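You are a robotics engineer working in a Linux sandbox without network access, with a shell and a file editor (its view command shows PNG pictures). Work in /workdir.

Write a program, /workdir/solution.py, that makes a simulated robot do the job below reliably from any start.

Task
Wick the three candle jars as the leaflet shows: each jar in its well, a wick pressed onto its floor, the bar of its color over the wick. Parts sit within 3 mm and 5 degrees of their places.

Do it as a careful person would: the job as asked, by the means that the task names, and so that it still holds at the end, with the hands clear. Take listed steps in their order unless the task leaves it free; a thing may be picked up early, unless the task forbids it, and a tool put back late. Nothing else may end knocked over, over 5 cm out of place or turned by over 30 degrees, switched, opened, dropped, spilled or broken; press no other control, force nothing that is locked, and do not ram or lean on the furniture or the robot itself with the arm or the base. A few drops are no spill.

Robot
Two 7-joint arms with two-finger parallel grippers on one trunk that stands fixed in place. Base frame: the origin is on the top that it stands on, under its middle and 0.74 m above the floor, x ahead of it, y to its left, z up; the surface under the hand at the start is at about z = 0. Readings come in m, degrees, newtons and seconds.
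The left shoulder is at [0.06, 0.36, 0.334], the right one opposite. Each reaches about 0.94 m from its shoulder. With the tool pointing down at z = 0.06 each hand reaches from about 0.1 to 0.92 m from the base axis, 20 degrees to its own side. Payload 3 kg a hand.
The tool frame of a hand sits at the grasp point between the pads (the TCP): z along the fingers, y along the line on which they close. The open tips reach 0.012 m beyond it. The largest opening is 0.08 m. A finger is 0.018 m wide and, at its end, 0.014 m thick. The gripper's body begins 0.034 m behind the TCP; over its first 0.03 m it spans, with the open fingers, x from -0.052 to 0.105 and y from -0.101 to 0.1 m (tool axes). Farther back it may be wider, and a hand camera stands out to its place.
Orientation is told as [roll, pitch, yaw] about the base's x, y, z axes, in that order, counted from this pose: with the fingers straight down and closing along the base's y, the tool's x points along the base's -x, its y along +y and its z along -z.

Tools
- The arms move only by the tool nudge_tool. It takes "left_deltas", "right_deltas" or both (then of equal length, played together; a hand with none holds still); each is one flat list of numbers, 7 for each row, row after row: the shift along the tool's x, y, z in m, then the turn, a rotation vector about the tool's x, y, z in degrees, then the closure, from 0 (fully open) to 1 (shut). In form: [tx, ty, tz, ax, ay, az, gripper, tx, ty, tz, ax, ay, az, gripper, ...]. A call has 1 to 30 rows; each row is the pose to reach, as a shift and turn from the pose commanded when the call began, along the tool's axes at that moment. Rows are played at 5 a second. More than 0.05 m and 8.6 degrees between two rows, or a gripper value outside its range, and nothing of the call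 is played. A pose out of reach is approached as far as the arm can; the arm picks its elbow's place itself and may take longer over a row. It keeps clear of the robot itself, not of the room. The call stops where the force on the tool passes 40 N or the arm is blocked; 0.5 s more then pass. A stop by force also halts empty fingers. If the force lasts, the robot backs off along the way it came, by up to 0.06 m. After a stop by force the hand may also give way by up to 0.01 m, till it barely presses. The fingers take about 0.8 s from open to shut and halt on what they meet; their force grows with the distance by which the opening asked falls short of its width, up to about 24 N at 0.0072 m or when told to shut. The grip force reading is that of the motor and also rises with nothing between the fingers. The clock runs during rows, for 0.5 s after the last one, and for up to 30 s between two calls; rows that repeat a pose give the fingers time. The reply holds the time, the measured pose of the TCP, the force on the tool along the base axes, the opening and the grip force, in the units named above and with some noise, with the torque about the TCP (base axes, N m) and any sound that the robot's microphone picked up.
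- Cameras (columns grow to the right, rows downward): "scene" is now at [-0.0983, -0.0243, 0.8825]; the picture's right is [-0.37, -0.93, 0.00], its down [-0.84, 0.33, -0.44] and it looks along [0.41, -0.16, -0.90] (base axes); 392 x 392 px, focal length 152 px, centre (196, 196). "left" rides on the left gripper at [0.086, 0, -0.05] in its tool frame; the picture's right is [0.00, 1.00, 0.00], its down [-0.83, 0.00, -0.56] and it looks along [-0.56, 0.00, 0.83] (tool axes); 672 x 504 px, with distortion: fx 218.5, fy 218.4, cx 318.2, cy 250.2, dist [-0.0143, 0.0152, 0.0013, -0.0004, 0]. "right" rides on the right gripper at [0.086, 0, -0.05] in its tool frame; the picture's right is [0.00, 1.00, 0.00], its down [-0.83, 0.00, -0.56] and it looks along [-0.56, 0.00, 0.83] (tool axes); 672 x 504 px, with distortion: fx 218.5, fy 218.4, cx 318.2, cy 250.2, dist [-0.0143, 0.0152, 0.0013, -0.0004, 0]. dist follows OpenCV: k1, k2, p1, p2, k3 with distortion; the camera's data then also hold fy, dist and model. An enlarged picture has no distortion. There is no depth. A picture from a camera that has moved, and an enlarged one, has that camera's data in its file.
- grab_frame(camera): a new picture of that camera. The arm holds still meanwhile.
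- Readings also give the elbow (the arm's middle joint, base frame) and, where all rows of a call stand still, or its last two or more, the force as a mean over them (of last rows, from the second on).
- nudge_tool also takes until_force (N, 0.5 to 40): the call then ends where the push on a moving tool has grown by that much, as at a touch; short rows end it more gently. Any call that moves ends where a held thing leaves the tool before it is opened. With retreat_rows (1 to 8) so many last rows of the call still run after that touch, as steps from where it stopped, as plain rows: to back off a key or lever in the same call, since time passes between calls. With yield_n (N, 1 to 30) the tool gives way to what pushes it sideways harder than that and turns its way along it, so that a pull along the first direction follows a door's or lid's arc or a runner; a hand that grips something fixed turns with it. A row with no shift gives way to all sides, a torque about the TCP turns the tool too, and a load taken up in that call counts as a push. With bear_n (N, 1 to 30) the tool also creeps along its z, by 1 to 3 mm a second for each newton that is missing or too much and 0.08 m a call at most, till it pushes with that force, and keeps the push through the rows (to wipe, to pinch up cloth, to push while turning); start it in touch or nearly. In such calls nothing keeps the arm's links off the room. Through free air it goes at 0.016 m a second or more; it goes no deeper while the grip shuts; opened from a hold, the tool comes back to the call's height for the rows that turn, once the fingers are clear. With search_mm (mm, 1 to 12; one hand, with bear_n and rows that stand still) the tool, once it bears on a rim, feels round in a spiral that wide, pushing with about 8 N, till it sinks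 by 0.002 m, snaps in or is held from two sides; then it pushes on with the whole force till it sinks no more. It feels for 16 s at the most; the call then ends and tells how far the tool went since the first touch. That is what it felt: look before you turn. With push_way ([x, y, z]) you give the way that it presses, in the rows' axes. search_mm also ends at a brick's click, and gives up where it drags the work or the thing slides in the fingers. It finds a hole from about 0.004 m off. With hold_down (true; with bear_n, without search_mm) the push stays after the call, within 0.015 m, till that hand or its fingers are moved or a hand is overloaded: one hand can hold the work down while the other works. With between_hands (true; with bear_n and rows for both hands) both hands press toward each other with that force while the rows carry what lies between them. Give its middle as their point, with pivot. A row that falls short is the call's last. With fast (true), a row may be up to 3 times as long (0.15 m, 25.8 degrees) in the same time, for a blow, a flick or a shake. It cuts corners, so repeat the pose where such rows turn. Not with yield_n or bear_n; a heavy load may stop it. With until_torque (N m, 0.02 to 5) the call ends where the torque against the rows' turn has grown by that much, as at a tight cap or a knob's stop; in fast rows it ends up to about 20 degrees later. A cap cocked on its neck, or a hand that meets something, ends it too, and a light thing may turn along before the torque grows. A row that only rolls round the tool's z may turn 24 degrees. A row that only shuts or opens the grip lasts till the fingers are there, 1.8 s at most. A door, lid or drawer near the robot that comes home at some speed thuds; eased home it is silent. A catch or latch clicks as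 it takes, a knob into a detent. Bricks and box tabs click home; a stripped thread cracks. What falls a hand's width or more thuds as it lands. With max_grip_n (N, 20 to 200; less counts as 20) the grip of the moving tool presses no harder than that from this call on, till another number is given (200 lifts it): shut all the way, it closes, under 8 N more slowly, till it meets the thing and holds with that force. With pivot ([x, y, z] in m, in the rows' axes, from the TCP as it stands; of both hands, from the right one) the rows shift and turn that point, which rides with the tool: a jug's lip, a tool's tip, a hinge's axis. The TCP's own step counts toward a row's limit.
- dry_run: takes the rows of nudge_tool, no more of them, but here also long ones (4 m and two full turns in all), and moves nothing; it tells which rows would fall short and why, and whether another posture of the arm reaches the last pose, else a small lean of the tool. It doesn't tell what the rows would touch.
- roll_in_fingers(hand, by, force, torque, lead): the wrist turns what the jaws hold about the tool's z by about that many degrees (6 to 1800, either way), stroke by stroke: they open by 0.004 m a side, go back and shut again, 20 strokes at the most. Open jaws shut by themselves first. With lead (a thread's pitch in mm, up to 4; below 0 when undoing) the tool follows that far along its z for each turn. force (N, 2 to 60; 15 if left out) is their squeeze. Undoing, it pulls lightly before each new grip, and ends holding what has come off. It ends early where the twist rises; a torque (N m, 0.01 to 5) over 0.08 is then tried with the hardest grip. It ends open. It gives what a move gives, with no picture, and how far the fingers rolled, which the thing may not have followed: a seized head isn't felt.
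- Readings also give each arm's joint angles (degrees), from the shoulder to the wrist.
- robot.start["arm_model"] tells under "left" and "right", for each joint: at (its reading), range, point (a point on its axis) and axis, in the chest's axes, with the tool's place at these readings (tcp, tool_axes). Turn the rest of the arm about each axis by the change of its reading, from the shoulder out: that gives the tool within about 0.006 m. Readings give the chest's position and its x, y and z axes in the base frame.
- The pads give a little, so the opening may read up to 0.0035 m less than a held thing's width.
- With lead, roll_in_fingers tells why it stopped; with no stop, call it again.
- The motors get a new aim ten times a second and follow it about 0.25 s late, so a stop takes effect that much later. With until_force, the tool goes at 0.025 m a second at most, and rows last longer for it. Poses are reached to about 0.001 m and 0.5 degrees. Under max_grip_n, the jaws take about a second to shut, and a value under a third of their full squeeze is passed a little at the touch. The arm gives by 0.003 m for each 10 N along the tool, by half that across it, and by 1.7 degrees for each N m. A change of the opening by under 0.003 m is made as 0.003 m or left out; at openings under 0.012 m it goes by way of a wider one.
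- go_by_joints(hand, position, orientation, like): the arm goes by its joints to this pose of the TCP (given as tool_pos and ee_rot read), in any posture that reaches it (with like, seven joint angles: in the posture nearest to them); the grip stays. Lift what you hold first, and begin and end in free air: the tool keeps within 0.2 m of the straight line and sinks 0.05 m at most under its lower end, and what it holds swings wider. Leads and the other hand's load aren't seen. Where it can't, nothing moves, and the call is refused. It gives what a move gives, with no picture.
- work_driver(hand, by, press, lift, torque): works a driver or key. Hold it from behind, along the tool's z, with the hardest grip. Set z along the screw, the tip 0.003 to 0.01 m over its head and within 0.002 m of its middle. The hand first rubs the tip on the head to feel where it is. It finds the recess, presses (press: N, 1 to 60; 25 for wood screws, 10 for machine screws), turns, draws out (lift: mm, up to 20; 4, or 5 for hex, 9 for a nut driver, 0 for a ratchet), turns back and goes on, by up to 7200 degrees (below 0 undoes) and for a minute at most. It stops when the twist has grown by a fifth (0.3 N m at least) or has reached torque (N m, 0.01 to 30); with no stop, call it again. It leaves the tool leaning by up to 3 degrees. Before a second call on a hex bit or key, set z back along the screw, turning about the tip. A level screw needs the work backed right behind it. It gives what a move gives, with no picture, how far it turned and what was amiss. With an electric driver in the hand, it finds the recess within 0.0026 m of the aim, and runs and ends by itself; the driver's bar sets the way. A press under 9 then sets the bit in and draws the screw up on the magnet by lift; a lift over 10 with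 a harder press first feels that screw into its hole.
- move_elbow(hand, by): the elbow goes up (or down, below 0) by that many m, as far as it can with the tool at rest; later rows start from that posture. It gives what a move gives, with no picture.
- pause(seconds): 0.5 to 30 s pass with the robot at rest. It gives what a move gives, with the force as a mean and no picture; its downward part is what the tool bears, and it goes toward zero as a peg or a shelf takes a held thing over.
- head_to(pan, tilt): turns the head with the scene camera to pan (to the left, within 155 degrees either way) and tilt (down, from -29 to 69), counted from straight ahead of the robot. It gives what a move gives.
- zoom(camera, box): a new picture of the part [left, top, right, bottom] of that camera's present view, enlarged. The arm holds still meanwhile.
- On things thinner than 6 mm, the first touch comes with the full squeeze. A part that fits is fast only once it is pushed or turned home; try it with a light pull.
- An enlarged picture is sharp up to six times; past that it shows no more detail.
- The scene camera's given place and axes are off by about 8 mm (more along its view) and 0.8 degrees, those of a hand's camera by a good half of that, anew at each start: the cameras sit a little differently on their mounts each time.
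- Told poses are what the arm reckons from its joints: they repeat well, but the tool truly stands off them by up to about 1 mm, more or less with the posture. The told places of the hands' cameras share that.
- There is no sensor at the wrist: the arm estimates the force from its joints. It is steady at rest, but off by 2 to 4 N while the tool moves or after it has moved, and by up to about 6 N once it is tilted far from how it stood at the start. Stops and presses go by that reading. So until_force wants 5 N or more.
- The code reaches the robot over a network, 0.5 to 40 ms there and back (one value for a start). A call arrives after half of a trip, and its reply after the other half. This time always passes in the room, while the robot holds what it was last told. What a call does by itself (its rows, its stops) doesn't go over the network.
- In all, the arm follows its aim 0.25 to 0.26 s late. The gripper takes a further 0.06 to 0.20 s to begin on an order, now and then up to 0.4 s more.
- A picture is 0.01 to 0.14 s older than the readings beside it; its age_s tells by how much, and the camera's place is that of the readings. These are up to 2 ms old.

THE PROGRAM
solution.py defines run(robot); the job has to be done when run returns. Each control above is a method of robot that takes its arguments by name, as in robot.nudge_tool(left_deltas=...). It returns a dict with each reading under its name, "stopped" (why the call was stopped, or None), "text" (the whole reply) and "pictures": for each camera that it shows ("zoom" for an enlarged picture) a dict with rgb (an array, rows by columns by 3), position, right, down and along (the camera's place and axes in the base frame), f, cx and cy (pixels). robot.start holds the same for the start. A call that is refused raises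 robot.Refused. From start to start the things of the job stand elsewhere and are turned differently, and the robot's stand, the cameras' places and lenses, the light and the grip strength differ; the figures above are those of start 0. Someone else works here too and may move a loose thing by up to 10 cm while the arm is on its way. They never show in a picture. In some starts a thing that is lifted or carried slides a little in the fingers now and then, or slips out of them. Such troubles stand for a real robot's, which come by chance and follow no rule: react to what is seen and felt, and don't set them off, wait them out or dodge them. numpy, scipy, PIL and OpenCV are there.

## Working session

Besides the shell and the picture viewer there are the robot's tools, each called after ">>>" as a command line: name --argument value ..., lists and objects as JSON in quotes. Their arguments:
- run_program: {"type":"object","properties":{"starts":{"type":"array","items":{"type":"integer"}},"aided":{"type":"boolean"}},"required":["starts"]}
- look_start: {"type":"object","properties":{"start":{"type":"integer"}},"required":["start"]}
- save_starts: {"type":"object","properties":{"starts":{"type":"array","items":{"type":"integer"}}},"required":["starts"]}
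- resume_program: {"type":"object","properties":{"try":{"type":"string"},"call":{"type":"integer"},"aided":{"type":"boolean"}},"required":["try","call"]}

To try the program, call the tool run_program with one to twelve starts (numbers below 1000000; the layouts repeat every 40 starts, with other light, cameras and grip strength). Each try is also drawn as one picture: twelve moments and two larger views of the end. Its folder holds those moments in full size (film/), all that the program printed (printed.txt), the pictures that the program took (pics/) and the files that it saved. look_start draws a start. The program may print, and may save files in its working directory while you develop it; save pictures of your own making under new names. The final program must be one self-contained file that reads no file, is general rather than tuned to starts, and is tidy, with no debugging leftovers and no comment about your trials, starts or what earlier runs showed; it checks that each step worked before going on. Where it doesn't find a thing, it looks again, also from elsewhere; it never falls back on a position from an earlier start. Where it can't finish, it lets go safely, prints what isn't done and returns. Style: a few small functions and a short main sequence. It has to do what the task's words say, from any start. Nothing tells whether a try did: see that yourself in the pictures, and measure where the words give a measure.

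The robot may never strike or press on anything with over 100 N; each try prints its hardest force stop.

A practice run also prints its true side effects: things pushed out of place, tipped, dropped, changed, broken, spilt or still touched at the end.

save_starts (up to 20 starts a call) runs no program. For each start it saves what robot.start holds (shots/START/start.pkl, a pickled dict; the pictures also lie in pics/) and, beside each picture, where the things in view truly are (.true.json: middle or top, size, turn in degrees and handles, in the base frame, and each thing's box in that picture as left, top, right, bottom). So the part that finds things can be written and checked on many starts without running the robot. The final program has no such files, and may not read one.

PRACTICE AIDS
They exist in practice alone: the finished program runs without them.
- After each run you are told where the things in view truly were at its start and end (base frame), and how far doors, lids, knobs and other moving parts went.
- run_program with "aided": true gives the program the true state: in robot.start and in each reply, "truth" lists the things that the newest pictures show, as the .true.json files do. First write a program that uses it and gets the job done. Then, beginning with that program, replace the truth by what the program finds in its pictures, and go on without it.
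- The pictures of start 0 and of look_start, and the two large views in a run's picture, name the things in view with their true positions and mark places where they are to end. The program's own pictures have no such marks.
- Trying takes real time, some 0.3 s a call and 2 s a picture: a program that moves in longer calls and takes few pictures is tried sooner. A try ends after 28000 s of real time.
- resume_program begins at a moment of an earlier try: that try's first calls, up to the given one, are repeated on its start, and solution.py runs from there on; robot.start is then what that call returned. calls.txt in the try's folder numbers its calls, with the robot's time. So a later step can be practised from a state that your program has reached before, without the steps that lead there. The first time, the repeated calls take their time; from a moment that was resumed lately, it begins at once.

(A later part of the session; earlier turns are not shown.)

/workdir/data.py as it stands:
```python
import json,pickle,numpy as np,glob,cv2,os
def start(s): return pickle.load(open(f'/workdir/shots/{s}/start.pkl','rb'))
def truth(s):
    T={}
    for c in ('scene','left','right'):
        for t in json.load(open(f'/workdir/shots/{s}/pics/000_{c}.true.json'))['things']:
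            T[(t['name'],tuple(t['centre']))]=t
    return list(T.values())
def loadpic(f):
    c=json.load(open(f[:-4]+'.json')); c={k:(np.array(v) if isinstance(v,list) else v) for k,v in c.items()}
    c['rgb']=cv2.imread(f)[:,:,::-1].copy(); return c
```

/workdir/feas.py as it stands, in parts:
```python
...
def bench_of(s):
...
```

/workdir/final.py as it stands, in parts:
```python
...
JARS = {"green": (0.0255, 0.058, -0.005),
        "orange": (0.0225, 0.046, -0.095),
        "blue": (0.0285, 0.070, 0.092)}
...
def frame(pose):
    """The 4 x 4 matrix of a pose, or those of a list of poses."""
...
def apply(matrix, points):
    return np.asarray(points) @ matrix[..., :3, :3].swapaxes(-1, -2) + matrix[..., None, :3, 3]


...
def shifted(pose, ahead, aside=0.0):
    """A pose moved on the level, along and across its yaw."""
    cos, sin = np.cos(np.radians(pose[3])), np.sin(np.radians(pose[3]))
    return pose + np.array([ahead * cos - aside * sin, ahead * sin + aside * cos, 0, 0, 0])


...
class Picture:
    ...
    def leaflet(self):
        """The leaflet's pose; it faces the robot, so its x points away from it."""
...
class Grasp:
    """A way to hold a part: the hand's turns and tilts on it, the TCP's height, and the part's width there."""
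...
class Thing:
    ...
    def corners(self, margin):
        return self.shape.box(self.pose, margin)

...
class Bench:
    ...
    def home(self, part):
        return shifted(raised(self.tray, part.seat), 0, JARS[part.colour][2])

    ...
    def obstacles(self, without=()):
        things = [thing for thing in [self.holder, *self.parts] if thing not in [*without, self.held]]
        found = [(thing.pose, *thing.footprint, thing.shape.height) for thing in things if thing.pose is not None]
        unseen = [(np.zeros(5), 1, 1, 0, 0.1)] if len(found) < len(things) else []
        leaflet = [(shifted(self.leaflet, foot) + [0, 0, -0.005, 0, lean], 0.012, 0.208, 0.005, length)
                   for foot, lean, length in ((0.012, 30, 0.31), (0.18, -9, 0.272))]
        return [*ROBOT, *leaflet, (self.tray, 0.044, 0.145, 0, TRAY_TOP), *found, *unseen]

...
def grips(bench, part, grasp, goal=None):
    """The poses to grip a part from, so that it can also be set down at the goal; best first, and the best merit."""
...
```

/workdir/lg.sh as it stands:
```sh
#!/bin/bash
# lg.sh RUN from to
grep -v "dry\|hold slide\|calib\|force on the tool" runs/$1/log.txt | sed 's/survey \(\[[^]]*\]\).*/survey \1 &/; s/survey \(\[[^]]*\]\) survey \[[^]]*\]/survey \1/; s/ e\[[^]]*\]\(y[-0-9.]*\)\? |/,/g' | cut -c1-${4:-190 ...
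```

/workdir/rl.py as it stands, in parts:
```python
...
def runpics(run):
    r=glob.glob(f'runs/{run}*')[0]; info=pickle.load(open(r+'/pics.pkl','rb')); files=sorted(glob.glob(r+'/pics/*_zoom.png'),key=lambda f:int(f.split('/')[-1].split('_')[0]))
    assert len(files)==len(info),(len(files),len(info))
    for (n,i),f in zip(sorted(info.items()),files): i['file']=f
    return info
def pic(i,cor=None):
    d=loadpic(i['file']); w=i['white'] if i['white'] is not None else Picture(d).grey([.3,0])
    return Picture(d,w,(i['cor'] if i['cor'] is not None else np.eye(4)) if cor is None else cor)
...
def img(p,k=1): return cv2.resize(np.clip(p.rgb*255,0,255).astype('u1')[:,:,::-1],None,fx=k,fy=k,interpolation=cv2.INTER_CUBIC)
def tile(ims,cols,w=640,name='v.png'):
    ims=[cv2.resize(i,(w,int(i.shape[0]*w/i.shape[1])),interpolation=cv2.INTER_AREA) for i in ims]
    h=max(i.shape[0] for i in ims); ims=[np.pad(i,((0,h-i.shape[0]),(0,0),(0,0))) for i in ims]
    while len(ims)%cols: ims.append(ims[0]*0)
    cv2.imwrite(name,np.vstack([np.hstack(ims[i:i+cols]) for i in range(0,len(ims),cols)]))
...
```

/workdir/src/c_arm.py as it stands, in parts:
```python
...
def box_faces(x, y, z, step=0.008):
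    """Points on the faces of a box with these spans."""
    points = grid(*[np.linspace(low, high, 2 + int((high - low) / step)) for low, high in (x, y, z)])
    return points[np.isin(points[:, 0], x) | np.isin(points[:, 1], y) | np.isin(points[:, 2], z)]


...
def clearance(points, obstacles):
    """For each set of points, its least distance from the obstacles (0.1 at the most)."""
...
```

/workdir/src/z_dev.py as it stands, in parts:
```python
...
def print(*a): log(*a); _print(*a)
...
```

```bash
cd /workdir && ./lg.sh 016_start7 18 46 170; echo; ./lg.sh 016_start45 8 14 170;  ./lg.sh 016_start45 30 80 170; cat > t30.py <<'E'
from rl import *
import sys
ims=[]
for a in sys.argv[1:]:
    r,ks=a.split(':'); I=runpics(r)
    for k in ks.split(','): k=min(I,key=lambda n:abs(n-int(k))); im=img(pic(I[k])); cv2.putText(im,f'{r} {k}',(5,20),0,.6,(0,0,255),2); ims.append(im)
tile(ims,min(len(ims),4 if len(ims)>6 else 3),480 if len(ims)>6 else 560)
E
```

```text
[91 122s] survey [ 0.2483 -0.0995  0.0965] orange jar, blue bar e[-0.  -0.6 -0.5]y-0.4
[91 122s] grip orange jar [ 0.2478 -0.0996  0.036  60.     30.    ] polar [ 0.3211 54.2015  0.036   5.7985 30.    ] merit 0.0139952944071978
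[97 130s] taken orange jar [ 0.247  -0.1     0.0303 60.     -0.    ] score 0.89 e[-1.  -1.  29.8] w 0.0446 hold [  0.0173   0.      -0.031   -0.     -30.1   ]
[103 137s] DROPPED orange jar [ 0.2722 -0.1837  0.0886 59.9862 30.1   ]
[103 137s] Trying again: the arm was held up on its way (dropped).
[106 139s] NOT HOME orange jar off mm [ 0.6 -0.6  0.   0. ] score 0.60 e[-64.2 -80.1  -0.5] TILT 90
[109 141s] survey [ 0.3438 -0.1523  0.2193] wick holder, orange wick, blue wick, blue jar, green bar, orange bar, blue bar, orange jar e[ 0.2 -1.1 28.5] TILT 90
[118 152s] examined orange jar [ 0.3    -0.1545  0.0226 45.3389 90.2222] e[-0.2  0.5 -0.4] TILT 90
[124 168s] survey [ 0.0261 -0.1672  0.1203] blue jar e[-0.1 -0.1 -0.5]
[124 168s] grip blue jar [ 0.0249 -0.1661  0.06   15.     48.    ] polar [  0.197  100.2671   0.06   -85.2671  48.    ] merit 0.010398047204524518
[130 176s] taken blue jar [ 0.0245 -0.166   0.0303 15.3    -0.    ] score 0.96 e[-0.5 -0.  29.8] w 0.0567 hold [  0.0444   0.      -0.0401   0.     -48.    ]
[136 186s] DROPPED blue jar [ 0.3494 -0.2975  0.1801  2.2383 48.    ]
[136 186s] Trying again: the arm was held up on its way (dropped).
[141 190s] survey [ 0.3987 -0.2707  0.22  ] wick holder, green wick, orange wick, blue wick, orange jar e[ 0.6  0.7 -0.4] TILT 90 | green bar, blue bar, blue jar e[1.  1.
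[150 200s] examined blue jar [  0.5589  -0.3934   0.0282 174.5461  89.5313] e[ 0.5 -0.1  0.5] TILT 90
[150 200s] attempt open blue jar 0.001
[150 200s] attempt open blue jar -0.001
[153 214s] survey [ 0.4983 -0.3878  0.0891] wick holder, orange bar e[-0.5 -1.1 -0.5]y0.0
[156 218s] survey [ 0.6719 -0.4005  0.2194] wick holder, green wick, orange wick, blue wick, green bar, orange bar e[ 0.1  0.  -0.5]y-0.1
[160 225s] survey [0.1567 0.0001 0.2202] orange jar e[ 0.7  1.1 -0.4] TILT 90 | orange bar e[ 0.2  0.2 -0.5]y-0.6
[163 231s] survey [ 0.4489 -0.218   0.2193] wick holder, green wick, orange wick, blue wick, orange jar e[ 0.9  0.5 -0.4] TILT 90 | blue jar e[ 1.8 -0.6  0.5] TILT 90 | g
[166 234s] survey [ 0.5014 -0.3878  0.0892] wick holder, orange bar e[-0.7 -1.  -0.5]y-0.6
[169 238s] survey [ 0.6732 -0.4008  0.2197] wick holder, green wick, orange wick, blue wick, green bar, orange bar, blue bar e[ 3.6 -0.6 -0.5]y-2.2
[173 246s] survey [0.157  0.0008 0.22  ] orange jar e[ 0.7  0.7 -0.4] TILT 90 | orange bar e[ 0.3 -0.2 -0.5]y-0.8
[176 251s] survey [ 0.4486 -0.219   0.2197] wick holder, green wick, orange wick, blue wick, orange jar e[ 0.6  0.6 -0.4] TILT 90 | blue jar e[ 1.6 -0.6  0.5] TILT 90 | g
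[179 255s] survey [ 0.5008 -0.3887  0.089 ] wick holder, orange bar e[-0.4 -0.7 -0.5]y0.2
[182 259s] survey [ 0.6731 -0.4014  0.2202] wick holder, green wick, orange wick, blue wick, green bar, orange bar, blue bar e[ 2.6 -1.6 -0.5]y-2.1
[186 266s] survey [0.156  0.0014 0.219 ] orange jar e[ 0.5  0.7 -0.4] TILT 90 | orange bar e[-0.2  0.  -0.5]y-0.1
[189 272s] survey [ 0.4486 -0.2187  0.2198] wick holder, green wick, orange wick, blue wick, orange jar e[ 0.3  0.6 -0.4] TILT 90 | blue jar e[ 1.6 -1.2  0.5] TILT 90 | g

[49 68s] taken green jar [ 0.1588  0.0205  0.0295 59.9502  0.1   ] score 0.80 e[-1.2 -1.4 29. ] w 0.0499 hold [  0.0236   0.      -0.0418  -0.     -30.    ]
[55 74s] DROPPED green jar [ 0.2215 -0.1943  0.0855 47.064  30.0133]
[55 74s] Trying again: the arm was held up on its way (dropped).
[60 78s] survey [ 0.2738 -0.1432  0.2199] wick holder, green wick, orange wick, blue wick, orange jar, blue jar, green bar, orange bar, blue bar, green jar e[ -2.6  -2.6 
[69 88s] examined green jar [ 0.2214 -0.1935  0.0237 -0.      0.    ] e[-0.6  0.5 -0.8]
[72 97s] survey [ 0.2217 -0.194   0.1317] blue wick, orange jar, orange bar e[-0.5  0.5 -0.5]y0.8
[75 101s] survey [ 0.3003 -0.1121  0.2206] wick holder, green wick, orange wick, blue wick, green jar, orange jar, blue jar, green bar, orange bar, blue bar e[-0.7  1.3 -
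[123 161s] NOT HOME green jar off mm [3.6 9.6 0.  0. ] score 0.57 e[-0.3  0.1 -0.7]
[126 163s] survey [ 0.3003 -0.1123  0.2206] wick holder, green wick, orange wick, blue wick, orange jar, blue jar, green bar, orange bar, blue bar, green jar e[ -9.  -10.
[132 171s] examined green jar [ 0.221  -0.1927  0.0239 -0.      0.    ] e[-1.   1.3 -0.6]
[135 180s] survey [ 0.2216 -0.1928  0.1313] blue wick, orange jar, orange bar e[-0.4  1.2 -0.5]y1.5
[138 184s] survey [ 0.2996 -0.1108  0.22  ] wick holder, green wick, orange wick, blue wick, green jar, orange jar, blue jar, green bar, orange bar, blue bar e[-0.4  1.  
[141 187s] survey [ 0.2217 -0.1944  0.1318] blue wick, orange jar, orange bar e[-0.3  0.4 -0.5]y0.3
[144 191s] survey [ 0.3008 -0.1123  0.22  ] wick holder, green wick, orange wick, blue wick, green jar, orange jar, blue jar, green bar, orange bar, blue bar e[-0.4  0.9 
[147 194s] survey [ 0.2226 -0.1946  0.132 ] blue wick, orange jar, orange bar e[-0.7  0.3 -0.5]y0.1
[150 198s] survey [ 0.3013 -0.1127  0.2198] wick holder, green wick, orange wick, blue wick, green jar, orange jar, blue jar, green bar, orange bar, blue bar e[-0.8  0.8 
[150 198s] Trying again: the green jar does not keep its place.
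[153 201s] NOT HOME green jar off mm [3.2 9.2 0.  0. ] score 0.57 e[-0.3 -0.1 -0.6]
[156 203s] survey [ 0.3012 -0.1124  0.2197] wick holder, green wick, orange wick, blue wick, orange jar, blue jar, green bar, orange bar, blue bar, green jar e[-11.1  -9.
[165 213s] examined green jar [ 0.2225 -0.194   0.0237 -0.      0.    ] e[ 0.5  0.  -0.8]
[168 224s] survey [ 0.2221 -0.1937  0.1311] blue wick, orange jar e[-0.3 -0.1 -0.5]
[171 228s] survey [ 0.302  -0.1133  0.22  ] wick holder, green wick, orange wick, blue wick, green jar, orange jar, blue jar, green bar, orange bar, blue bar e[-0.2  0.7 
[174 231s] survey [ 0.2223 -0.1947  0.1314] blue wick, green jar, orange jar, orange bar e[-0.4  0.3 -0.5]y0.6
[174 231s] grip green jar [ 0.2221 -0.194   0.0717 45.     30.    ] polar [ 0.232  45.6928  0.0717 -0.6928 30.    ] merit 0.013999932805738573
[180 239s] taken green jar [ 0.2221 -0.1939  0.054  45.1003 -0.1999] score 0.82 e[ 0.   0.  29.5] w 0.0502 hold [  0.0238   0.      -0.0411  -0.     -30.1   ]
[190 249s] seated, off mm [ 0.2 -0.4  0.4]
[193 252s] HOME green jar off mm [ 0.1 -0.3  0.   0. ] score 0.91 e[-0.9 -0.7 -0.5]
[196 255s] survey [ 0.3932 -0.2439  0.1193] wick holder, orange wick, blue wick, orange jar, blue jar, green bar, orange bar e[-0.2 -0.1 -0.5]y-0.1
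[196 255s] grip blue jar [ 0.3925 -0.2443  0.06   45.     30.    ] polar [ 0.3521 19.1779  0.06   25.8221 30.    ] merit 0.013907268778787814
[203 263s] taken blue jar [ 0.3922 -0.2443  0.0309 44.95    0.    ] score 0.85 e[-0.8 -0.3 30.4] w 0.0566 hold [  0.0297   0.      -0.0518  -0.     -30.    ]
[209 269s] DROPPED blue jar [ 0.3553 -0.26    0.1386 38.9631 30.    ]
[209 269s] Trying again: the arm was held up on its way (dropped).
[212 271s] NOT HOME blue jar off mm [ 5.1 -0.9  0.   0. ] score 0.42 e[-83.1 -77.2   5.5] TILT 90
[215 273s] survey [ 0.4337 -0.2543  0.2195] wick holder, green wick, orange wick, blue wick, orange jar, green bar, orange bar, blue jar e[-0.1  1.5 -0.5] TILT 90
[224 284s] examined blue jar [ 0.3816 -0.2321  0.0284 44.8821 89.7547] e[-1.   0.2 -0.5] TILT 90
[227 297s] survey [ 0.2918 -0.169   0.0958] orange jar, blue jar e[-0.9  0.1 -0.5] TILT 90
[227 297s] grip orange jar [ 0.2928 -0.1694  0.036  60.     21.    ] polar [ 0.3009 39.3125  0.036  20.6875 21.    ] merit 0.0070462000401418055
[234 306s] taken orange jar [ 0.2929 -0.1696  0.0302 60.      0.    ] score 0.91 e[-0.1 -0.6 29.7] w 0.0446 hold [  0.0131   0.      -0.0334  -0.     -21.    ]
[240 312s] DROPPED orange jar [ 0.217  -0.1533  0.0883 60.0343 21.    ]
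[240 312s] Trying again: the arm was held up on its way (dropped).
[245 316s] survey [ 0.2734 -0.0879  0.22  ] wick holder, green wick, orange wick, blue wick, blue jar e[-0.9  0.7 -0.5] TILT 90 | green bar, orange bar, blue bar, orange 
[254 328s] examined orange jar [ 0.2172 -0.1534  0.0236  0.      0.    ] e[ 0.2 -1.4 -0.9]
[257 340s] survey [ 0.2168 -0.1531  0.1198] orange jar, blue jar e[-1.3  0.1 -0.5] TILT 90
[257 340s] grip orange jar [ 0.2167 -0.1525  0.0596 75.     30.    ] polar [ 0.26   52.9428  0.0596 22.0572 30.    ] merit 0.013932216723792558
[263 348s] taken orange jar [ 0.2169 -0.1529  0.0534 74.7997  0.0998] score 0.86 e[-0.1 -0.9 28.9] w 0.0444 hold [  0.0178   0.      -0.0313  -0.     -30.0003]
[272 357s] seated, off mm [-0.4  0.6  0.2]
[275 360s] HOME orange jar off mm [ 0.  -0.1  0.   0. ] score 0.87 e[-0.8 -0.9 -0.5]
[275 360s] attempt open blue jar 0.001
[275 360s] attempt open blue jar -0.001
[275 360s] attempt open blue jar -0.003
[275 360s] attempt open blue jar -0.003
[275 360s] attempt open blue jar -0.003
[275 360s] attempt open blue jar -0.003
[275 360s] attempt open blue jar -0.003
[275 360s] attempt open blue jar -0.003
[275 360s] Stopped: too many mishaps. Not done: blue jar, green wick, orange wick, blue wick, green bar, orange bar, blue bar
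[277 364s] end real 622 s, cpu 121 s
```

```bash
cd /workdir && python3 t30.py 016_start52:119 016_start45:72,224 016_start7:153,156,166
```

```text
(no output)
```

View /workdir/v.png

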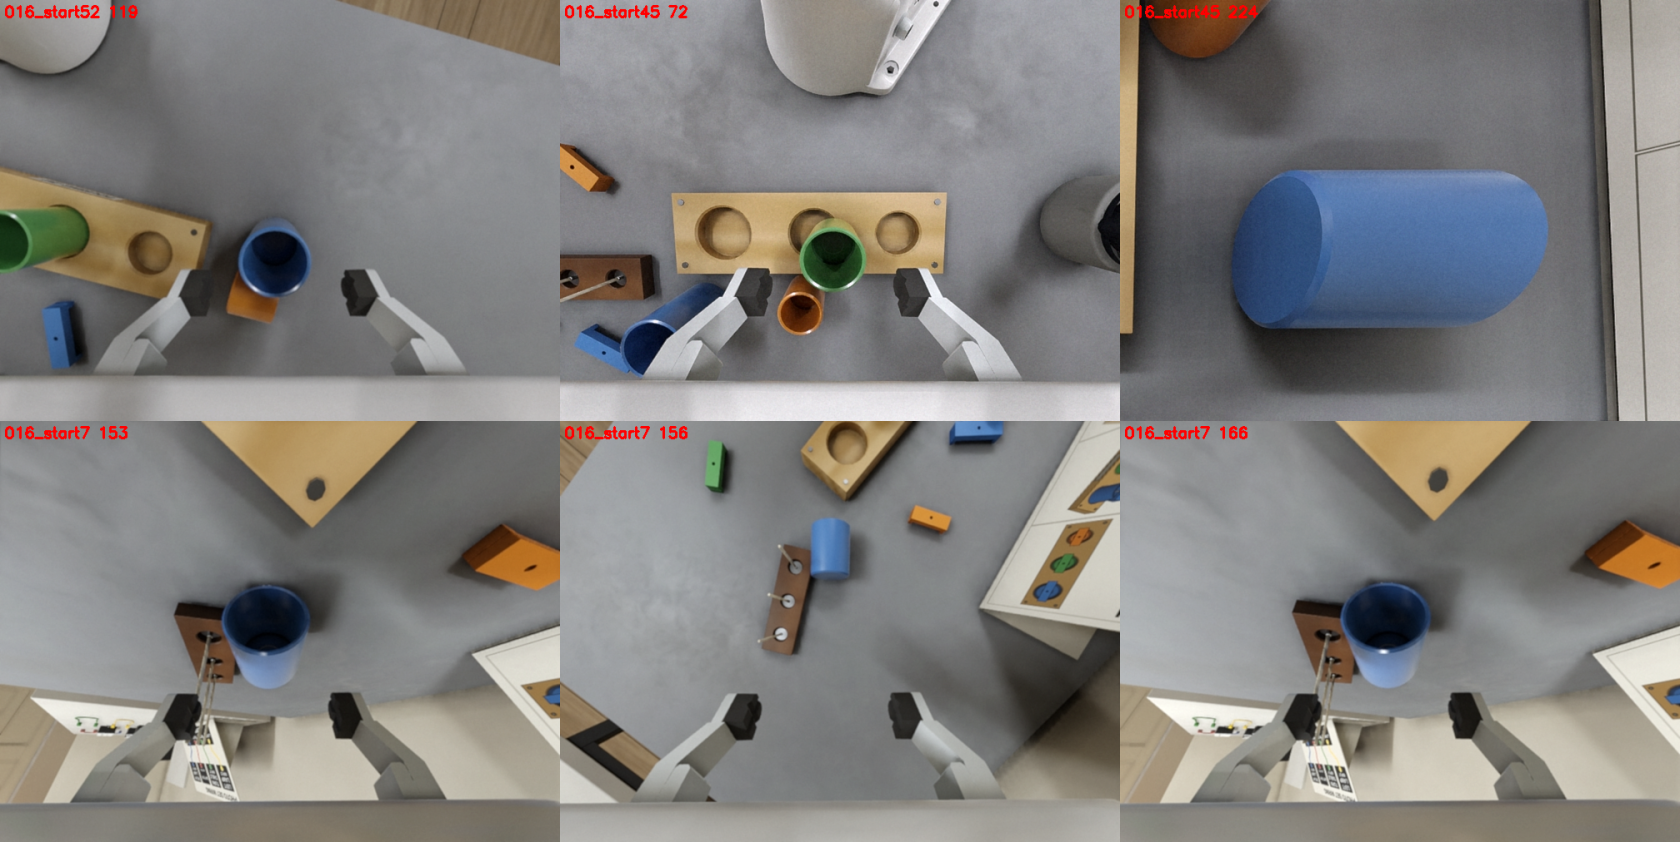

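```bash
cd /workdir && cat > t31.py <<'E'
from feas import *
from collections import Counter
C=Counter(); n=0
for s in range(0,40,2):
    o=f'{s:2d}'
    for j in range(3):
        b=bench_of(s)
        for p in b.jars[:j]: p.pose=b.home(p); p.done=True
        p=b.jars[j]; r,H,_=JARS[p.colour]; home=b.home(p); out=b.leaflet[3]; d=home[3] if np.cos(np.radians(home[3]-out))>0 else home[3]+180
        p.pose=shifted(np.r_[home[:2],r,d,90],0.044+0.02)
        if clearance(apply(frame([p.pose]),box_faces(*p.shape.corners[[0,-1]].T)),b.obstacles([p]))[0]<0: o+='   (blocked)            |'; continue
        fam=[(H-.01,(-42,)),(H-.01,(-52,)),(H-.01,(67,)),(H-.01,(77,)),(H-.01,(-60,-75,90)),(.01,(105,120,135))]
        m=[round(grips(b,p,Grasp((0,180),t,h,2*r))[1]*1000) for h,t in fam]; n+=1
        for k in range(6): C[k]+=max(m[:k+1])>3
        C['any-first4']+=0
        o+=' '+' '.join(f'{max(x,-9):3d}' for x in m)+' |'
    print(o)
print(n,C)
E
python3 t31.py
```

```text
 0  -9  -2   2   5   9  -9 |  -3  13   8   9  14   4 |  -9  10  -9  -9  14  -9 |
 2   (blocked)            |  -9  -9  -9  -9  -9  -2 |   (blocked)            |
 4   (blocked)            |  -9  12   3   0   8  -2 |   5   5  -9  -9   5  -9 |
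 6   (blocked)            |  -1  13  -9  -9  14  -9 |   (blocked)            |
 8  -9  -9  -3   2   9  -9 |  -8  -9  -7  -8  -8  -6 |   (blocked)            |
10   (blocked)            |  -9  -9  -9  -9  -8  -3 |  -9  13  -9  -9  14  -9 |
12   (blocked)            |  -9  13  -9  -9  14  -9 |  -9  -9  -6  -5   2   7 |
14   (blocked)            |   (blocked)            |  -5  -4  -9  -9  -1  -9 |
16   (blocked)            |  -9   0   0   0   0   4 |   (blocked)            |
18   1   7   8   8  14  -9 |  12  13   8   9  14   4 |   1  13  -9  -9  14  -9 |
20  -9   3   4   5   9   9 |  -1  13   9   9  14   4 |  -9  -3  -3  -2   2  -9 |
22  -9  -9  -6  -6  -6  -9 |  -9  -9  -9  -9  -8   2 |  -9  -1  -9  -9   0  -9 |
24   (blocked)            |  12  13   9   7  14  -2 |  -3  13   8   8  14  -9 |
26   (blocked)            |  -9  -9  -9  -9  -8   4 |   (blocked)            |
28  -9  -5   2   5   8   2 |  -9  13   9   9  14   4 |   (blocked)            |
30   (blocked)            |   (blocked)            |   5   8  -9  -9   7  -9 |
32   0   1   2   5   9  -9 |  -2  13   8   9  14   4 |   1  -1  -9  -9   0  -9 |
34  -9  -9  -9  -9  -9   5 |   (blocked)            |   (blocked)            |
36   (blocked)            |  -9  -9  -9  -9  -4   4 |  -9   1  -9  -9   2  -9 |
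38  -4   3   4   5   9   9 |  12  13   9   9  14   4 |  -9  13   4   8  14  -9 |
39 Counter({5: 29, 4: 24, 3: 23, 2: 20, 1: 18, 0: 5, 'any-first4': 0})
```

```bash
cd /workdir && ls && wc -l src/*.py && cat src/a_head.py src/b_vision.py
```

```text
build.sh
data.py
devlib.py
drawl.py
exp.py
feas.py
final.py
fit_tray.py
kin.py
lg.sh
m_scene0.png
m_scene1.png
mont.py
old.py
pics
rec0.pkl
rec1.pkl
rl.py
runs
shots
slides.py
solution.py
src
src_v015
start0
summ.py
summ.txt
t.py
t10.py
t11.py
t12.py
t13.py
t14.py
t15.py
t16.py
t17.py
t18.py
t19.py
t2.py
t20.py
t21.py
t22.py
t23.py
t24.py
t25.py
t26.py
t27.py
t28.py
t29.py
t3.py
t30.py
t31.py
t4.py
t5.py
t6.py
t7.py
t8.py
t9.py
trayall.py
trays.pkl
v.png
v1.png
   99 src/a_head.py
  258 src/b_vision.py
  203 src/c_arm.py
  550 src/d_task.py
   91 src/z_dev.py
 1201 total
"""Wick three candle jars: the jars into their wells, a wick into each, then the bars.

A pose is [x, y, z, yaw, tilt] in metres and degrees; the tilt is about the pose's own y.
The hand's frame sits at the TCP, with z up the fingers and y along the closing line. The hand
works tilted, so that the arm reaches in close to its shoulder, the camera looks straight down
and a wick's end passes beside the palm.
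"""
import contextlib
import copy
import itertools

import cv2
import numpy as np
from scipy import ndimage
from scipy.optimize import least_squares
from scipy.spatial.transform import Rotation

# Colour: jar radius, jar height, place of its well along the tray.
JARS = {"green": (0.0255, 0.058, -0.005),
        "orange": (0.0225, 0.046, -0.095),
        "blue": (0.0285, 0.070, 0.092)}
TRAY_TOP, WELL_FLOOR, JAR_FLOOR, JAR_WALL = 0.024, 0.010, 0.007, 0.0034
TABLE = ((-0.2, 0.95), (-0.85, 0.85))
SCREWS = np.array([[x, y, 0.025] for x in (-0.034, 0.034) for y in (-0.135, 0.135)])
WICK_LENGTH, BAR_HEIGHT, BAR_FEET = 0.092, 0.015, 0.007
SOCKETS = [[0, y, 0.006] for y in (-0.055, 0, 0.055)]
FULLY_OPEN = 0.08
TILTS = (30, 39, 48)
ENOUGH_ROOM = 0.003
# Where the hand looks for things: distance from its shoulder, bearing toward the other arm.
LOOKOUTS = [(0.26, 75), (0.3, 20), (0.48, -10), (0.28, -40), (0.58, 10), (0.42, 70), (0.2, 110)]


class Trouble(Exception):
    """A step did not work out."""


class NoRoom(Trouble):
    """The hand has no clear way to where it is wanted."""


# ---------------------------------------------------------------- geometry

def frame(pose):
    """The 4 x 4 matrix of a pose, or those of a list of poses."""
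    pose = np.asarray(pose, float)
    matrix = np.tile(np.eye(4), pose.shape[:-1] + (1, 1))
    matrix[..., :3, :3] = Rotation.from_euler("ZY", pose[..., 3:], degrees=True).as_matrix()
    matrix[..., :3, 3] = pose[..., :3]
    return matrix


def pose_of(matrix):
    """The pose nearest to a matrix, or those of a list of matrices."""
    yaw = np.arctan2(-matrix[..., 0, 1], matrix[..., 1, 1])
    tilt = np.arctan2(-matrix[..., 2, 0], matrix[..., 2, 2])
    return np.concatenate([matrix[..., :3, 3], np.degrees(np.stack([yaw, tilt], -1))], -1)


def pose_along(foot, axis):
    """The poses of round things with these feet and axes."""
    angles = np.arctan2(axis[..., 1], axis[..., 0]), np.arccos(np.clip(axis[..., 2], -1, 1))
    return np.concatenate([foot, np.degrees(np.stack(angles, -1))], -1)


def unit(vectors):
    return vectors / np.linalg.norm(vectors, axis=-1, keepdims=True)


def rigid(shift, turn):
    matrix = np.eye(4)
    matrix[:3, :3], matrix[:3, 3] = turn.as_matrix(), shift
    return matrix


def apply(matrix, points):
    return np.asarray(points) @ matrix[..., :3, :3].swapaxes(-1, -2) + matrix[..., None, :3, 3]


def raised(pose, by):
    return pose + np.array([0, 0, by, 0, 0])


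def shifted(pose, ahead, aside=0.0):
    """A pose moved on the level, along and across its yaw."""
    cos, sin = np.cos(np.radians(pose[3])), np.sin(np.radians(pose[3]))
    return pose + np.array([ahead * cos - aside * sin, ahead * sin + aside * cos, 0, 0, 0])


def wrap(angle, period=360):
    return (angle + period / 2) % period - period / 2


def grid(*axes):
    return np.array(list(itertools.product(*axes)), float)


def apart(a, b):
    return np.hypot(a[0] - b[0], a[1] - b[1])


# ---------------------------------------------------------------- shapes

def ring(radius, low, high, count=36, centre=(0, 0), hole=False):
    """Outline of a cylinder, as rows of [x, y, low z, high z, normal x, normal y]."""
    angle = np.linspace(0, 2 * np.pi, count, endpoint=False)
    normal = np.column_stack([np.cos(angle), np.sin(angle)])
    return np.column_stack([centre + radius * normal, np.full(count, low), np.full(count, high),
                            -normal if hole else normal])


def block(width, length, low, high, count=14, arch=0.0):
    """Outline of a block that is long in y; `arch` is the gap under its long sides."""
    along = np.linspace(-0.38 if arch else -0.47, 0.38 if arch else 0.47, count) * length
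    across = np.linspace(-0.4, 0.4, max(5, count // 3)) * width
    return np.array([[s * width / 2, y, low + arch, high, s, 0] for s in (-1, 1) for y in along]
                    + [[x, s * length / 2, low, high, 0, s] for s in (-1, 1) for x in across])


class Shape:
    """What a thing looks like: its colour, its outline, and the flanks of a cylinder."""

    def __init__(self, colour, outline, flank_radius=0.0, flank_heights=()):
        self.colour, self.outline = colour, outline
        self.flank_radius, self.flank_heights = flank_radius, np.array(flank_heights)
        self.height = outline[:, 3].max()
        self.corners = grid(*[(column.min(), column.max()) for column in
                              (outline[:, 0], outline[:, 1], outline[:, 2:4])])

    def box(self, pose, margin):
        """The corners of the box around the shape at a pose."""
        return apply(frame(pose), self.corners + margin * np.sign(self.corners - self.corners.mean(0)))

    def silhouette(self, eyes):
        """Points on the silhouette and their outward normals, for each place of the eye."""
        xy, normal = self.outline[:, :2], self.outline[:, 4:]
        facing = ((eyes[:, None, :2] - xy) * normal).sum(-1) > 0
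        z = np.where(facing, self.outline[:, 2], self.outline[:, 3])
        side, view = np.where(eyes[:, 2:] < z, -1, 1)[..., None], unit(eyes - [0, 0, self.height / 2])
        points = [np.dstack([xy * side, z])]
        normals = [unit(np.dstack([normal * side * abs(view[:, None, 2:]), -view[:, :2] @ normal.T]))]
        distance = np.hypot(eyes[:, 0], eyes[:, 1])
        swing = np.arccos(np.minimum(1, self.flank_radius / np.maximum(distance, 1e-6)))
        for sign in (-1, 1):
            angle = np.arctan2(eyes[:, 1], eyes[:, 0]) + sign * swing
            out = np.column_stack([np.cos(angle), np.sin(angle), 0 * angle])[:, None]
            points.append(out * self.flank_radius + self.flank_heights[:, None] * [0, 0, 1])
            normals.append(out + 0 * points[-1])
        return np.hstack(points), np.hstack(normals)


def jar_shapes(colour):
    """A jar as a patch of colour, and with its inner edges for a close look."""
    radius, height, _ = JARS[colour]
    outside, flanks = ring(radius, 0.0005, height - 0.001, 48), np.linspace(0.15, 0.85, 5) * height
    inside = [ring(radius - wall, z, z, count) for wall, z, count in
              ((JAR_WALL, JAR_FLOOR, 24), (JAR_WALL, height - 0.001, 48), (0, height - 0.001, 24))]
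    return Shape(colour, outside, radius, flanks), Shape("any", np.vstack([outside, *inside]), radius, flanks)


def bar_shapes(colour, length):
    """A bar as a patch of colour, and with its inner edges for a close look."""
    outside = block(0.02, length, 0, BAR_HEIGHT, arch=BAR_FEET)
    inside = [block(0.02, length, BAR_HEIGHT, BAR_HEIGHT), ring(0.00225, BAR_HEIGHT, BAR_HEIGHT, 20, hole=True),
              [[x, y * length / 2, 0, BAR_HEIGHT, np.sign(x), 0]
               for x in (-0.01, 0.01) for y in (-0.96, -0.92, -0.88, 0.88, 0.92, 0.96)]]
    return Shape(colour, outside), Shape("any", np.vstack([outside, *inside]))


def leaflet_shape():
    """The foot and the slanted sides of the leaflet, which leans back along its x."""
    foot = [[0, y, 0, 0, -1, 0] for y in np.linspace(-0.2, 0.2, 24)]
    sides = [[0.572 * z, s * 0.21, z, z, 0, s] for s in (-1, 1) for z in np.linspace(0.03, 0.25, 10)]
    return Shape("card", np.array(foot + sides))


TRAY = Shape("wood", block(0.088, 0.29, 0, TRAY_TOP, 30))
SCREW = Shape("wood", ring(0.0035, 0, 0, 16, hole=True))
WELLS = Shape("any", np.vstack([ring(radius + 0.0024, TRAY_TOP, TRAY_TOP, centre=(0, y), hole=True)
                                for radius, _, y in JARS.values()]))
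HOLDER = (Shape("brown", block(0.05, 0.17, 0, 0.014, 20)), Shape("any", block(0.05, 0.17, 0, 0.014, 20)))
WICK = Shape("pale", np.vstack([ring(0.0101, 0.0005, 0.001, 36), ring(0.0018, 0.088, 0.0905, 16)]),
             0.0015, np.linspace(0.012, 0.05, 8))
LEAFLET = leaflet_shape()


# ---------------------------------------------------------------- seeing

def colour_map(rgb, colour):
    """How strongly each pixel shows a colour; a step of 1 is a clear edge."""
    total = rgb.sum(-1) + 0.1
    r, g, b = np.moveaxis(rgb, -1, 0) / total
    if colour == "any":
        return np.dstack([3 * np.log(total), 12 * (r - b), 12 * (g - b)])
    if colour == "pale":
        return 3 * np.log(total) - 8 * np.ptp(rgb, axis=-1) / total
    if colour == "card":
        return ndimage.grey_closing(3 * np.log(total) + 8 * np.clip(r - b, 0, 0.06), 15)
    strength = {"orange": 12 * (r - g), "blue": 8 * (b - r), "green": 12 * (g - np.maximum(r, b)),
                "brown": 20 * np.minimum(r - g, 0.1), "wood": 12 * np.minimum(g - b, 0.15)}
    return np.maximum(strength[colour], 0)


class Picture:
    """An undistorted, white-balanced picture with the place of its camera."""

    def __init__(self, data, white=255.0, correction=np.eye(4)):
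        self.rgb = (data["rgb"] / white).astype(np.float32)
        self.f, self.centre = data["f"], np.array([data["cx"], data["cy"]])
        self.told = np.eye(4)
        self.told[:3] = np.column_stack([data[k] for k in ("right", "down", "along", "position")])
        self.eye = self.told @ correction
        self.maps = {}

    def pixels(self, points, eye=None):
        eye = self.eye if eye is None else eye
        seen = (points - eye[:3, 3]) @ eye[:3, :3]
        return self.centre + self.f * seen[..., :2] / np.maximum(seen[..., 2:], 1e-3)

    def sample(self, image, points):
        """The image's values at a 2-d array of points; NaN out of view."""
        where = np.clip(self.pixels(points) - 0.5, -9, 9999).astype(np.float32)
        return cv2.remap(image, where, None, cv2.INTER_LINEAR, borderValue=(np.nan,) * 4)

    def grey(self, around):
        """The colour of the table top about a place, for the white balance."""
        spots = grid(*[np.linspace(-0.15, 0.15, 31)] * 2, [0]) + [*around[:2], 0]
        return np.nanmedian(self.sample(self.rgb, spots[None])[0], axis=0) * 255 * 2

    def hide(self, points):
        """Grey out what lies within the hull of these points."""
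        hull = cv2.convexHull(np.clip(self.pixels(points), -9999, 9999).astype(np.int32))
        cv2.fillConvexPoly(self.rgb, hull, (0.5, 0.5, 0.5))
        self.maps = {}

    def map(self, colour, blur):
        blur = round(float(np.clip(blur, 0.5, 12)), 1)
        if (colour, blur) not in self.maps:
            self.maps[colour, blur] = cv2.GaussianBlur(colour_map(self.rgb, colour), (0, 0), blur)
        return self.maps[colour, blur]

    def score(self, shape, poses, width, within=np.eye(4), limit=np.tanh):
        """How much of the shape's silhouette shows as an edge, for each pose (up to 1)."""
        frames = within @ frame(poses)
        eyes = apply(np.linalg.inv(frames), self.eye[None, :3, 3])[:, 0]
        points, normals = shape.silhouette(eyes)
        pixel = np.median(np.linalg.norm(eyes, axis=1)) / self.f
        width = max(width, pixel)
        image = self.map(shape.colour, 0.6 * width / pixel)
        step = (self.sample(image, apply(frames, points - width * normals))
                - self.sample(image, apply(frames, points + width * normals)))
        if step.ndim == 3:
            step = np.linalg.norm(step, axis=2)
        return np.nan_to_num(limit(step)).mean(1)

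    def fit(self, shape, pose, reach, finest=0.0005, within=np.eye(4)):
        """The best pose within about `reach` (one for each coordinate) of a guess, and its score."""
        pose, step = np.array(pose, float), np.array(reach, float) / 2
        moves = grid(*[(0, -1, 1, -2, 2) if r else (0,) for r in reach])
        for _ in range(14):
            poses = pose + moves * step
            best = self.score(shape, poses, max(step[:2].max(), finest), within, np.arcsinh).argmax()
            pose = poses[best]
            if abs(moves[best]).max() < 2 or step[:2].max() > 0.002:
                step = step / 2
            if step[:2].max() < finest / 8:
                break
        return pose, self.score(shape, [pose], max(finest, 0.0012), within)[0]

    def fit_held(self, shape, within, height):
        """How far a thing that is held at a height has slid from the frame that it last had, and the score."""
        def span(limit, step):
            return np.arange(-limit, limit + step / 2, step)

        def about_foot(moves):
            return moves + height * (np.array([0, 0, 1, 0, 0]) - np.pad(frame(moves)[:, :3, 2], ((0, 0), (0, 2))))

        def ranked(moves, width):
            scores = np.hstack([self.score(shape, about_foot(part), width, within, np.arcsinh)
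                                for part in np.array_split(moves, 1 + len(moves) // 1000)])
            scores -= abs(moves) @ [15, 15, 15, 0, 0.02]
            return moves[np.argsort(-scores)], scores.max()

        wide = grid(span(0.009, 0.001), span(0.0005, 0.001), span(0.0105, 0.0015) - 0.0045, [0], span(15, 1.5))
        fine = grid(span(0.0008, 0.0002), span(0.0008, 0.0004), span(0.001, 0.0005), [0], span(1, 0.5))
        stayed, as_before = ranked(fine, 0.0003)
        slid, anew = ranked(np.vstack(ranked(wide, 0.0006)[0][:6, None] + fine), 0.0003)
        slide = about_foot((slid if anew > 1.1 * as_before else stayed)[:1])
        return slide[0], self.score(shape, slide, 0.0008, within)[0]

    def spots(self, shape, size, area=TABLE):
        """The places on the table where the shape's colour stands out most."""
        cell = size / 4
        ground = np.stack(np.meshgrid(np.arange(*area[0], cell), np.arange(*area[1], cell),
                                      [shape.height * 0.8], indexing="ij"), -1)[:, :, 0]
        top = self.sample(self.map(shape.colour, 1), ground)
        top = np.minimum(np.nan_to_num(top), 3)
        blob = cv2.GaussianBlur(top, (0, 0), 1.5) - 0.7 * cv2.GaussianBlur(top, (0, 0), 6)
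        peaks = (blob == ndimage.maximum_filter(blob, 5)) & (blob > 0.2)
        return ground[peaks][np.argsort(-blob[peaks])[:12]]

    def search(self, shape, size, turns, area=TABLE):
        """The best match of a shape anywhere on the table, and its score."""
        offsets = np.arange(-4, 5) * size / 5
        near = grid(offsets, offsets, [0], turns, [0])
        rough = []
        for x, y, _ in self.spots(shape, size, area):
            scores = self.score(shape, near + [x, y, 0, 0, 0], size / 5)
            rough.append((scores.max(), near[scores.argmax()] + [x, y, 0, 0, 0]))
        reach = [size / 4, size / 4, 0, 8 * (len(turns) > 1), 0]
        fits = [self.fit(shape, pose, reach, 0.001) for _, pose in sorted(rough, key=lambda r: -r[0])[:3]]
        return max(fits, key=lambda fit: fit[1], default=(None, 0))

    def leaflet(self):
        """The leaflet's pose; it faces the robot, so its x points away from it."""
        best = []
        for yaw in range(-76, 77, 4):
            poses = grid(np.arange(0.25, 0.7, 0.01), np.arange(-0.3, 0.3, 0.01), [0], [yaw], [0])
            scores = self.score(LEAFLET, poses, 0.007)
            best.append((scores.max(), poses[scores.argmax()]))
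        fits = [self.fit(LEAFLET, pose, [0.01, 0.01, 0, 3, 0], 0.003)
                for _, pose in sorted(best, key=lambda b: -b[0])[:5]]
        return max(fits, key=lambda fit: fit[1])


def fit_tumbled(pictures, shapes, places):
    """The best match of a jar in any stance near one of these places, and its score."""
    def scores(poses, width, shapes, limit):
        return np.mean([picture.score(shape, poses, width, limit=limit) for picture in pictures for shape in shapes], 0)

    if not len(pictures) * len(places):
        return None, 0
    random, half = np.random.default_rng(0), shapes[0].height / 2
    middles = np.repeat(places, 2000, axis=0)
    axes, kept = unit(random.normal(size=middles.shape)), 0
    for width in np.geomspace(0.008, 0.0006, 24):
        noise = width * random.normal(size=(len(middles), 7))
        noise[:kept] = 0
        middles += 0.7 * noise[:, :3] + 2.5 * noise[:, 6:] * unit(middles - pictures[0].eye[:3, 3])
        middles[:, 2] = np.clip(middles[:, 2], shapes[0].flank_radius, half + TRAY_TOP + 0.005)
        axes = unit(axes + 30 * noise[:, 3:6])
        axes *= np.where(axes[:, 2:] < -0.2, -1, 1)
        poses = pose_along(middles - half * axes, axes)
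        best = np.argsort(-scores(poses, width, shapes[:1 + (width < 0.004)], np.arcsinh))[:50]
        middles, axes, kept = np.tile(middles[best], (16, 1)), np.tile(axes[best], (16, 1)), len(best)
    return poses[best[0]], scores(poses[best[:1]], 0.0012, shapes, np.tanh)[0]


def mouth_up(pictures, jar, pose):
    """A lying jar's pose, or the one turned end over end: whichever has its mouth where the pictures show one."""
    def evidence(pose):
        eyes = apply(np.linalg.inv(frame(pose)), [picture.eye[:3, 3] for picture in pictures])
        shown = [picture.score(mouth, [pose], 0.0008)[0] - 0.6 for picture in pictures]
        return np.maximum(unit(eyes - [0, 0, jar.height])[:, 2], 0) @ shown

    mouth = Shape("any", ring(jar.flank_radius - JAR_WALL, jar.height - 0.001, jar.height - 0.001))
    return max(pose, pose_of(frame(pose) @ frame([0, 0, jar.height, 180, 180])), key=evidence)
```

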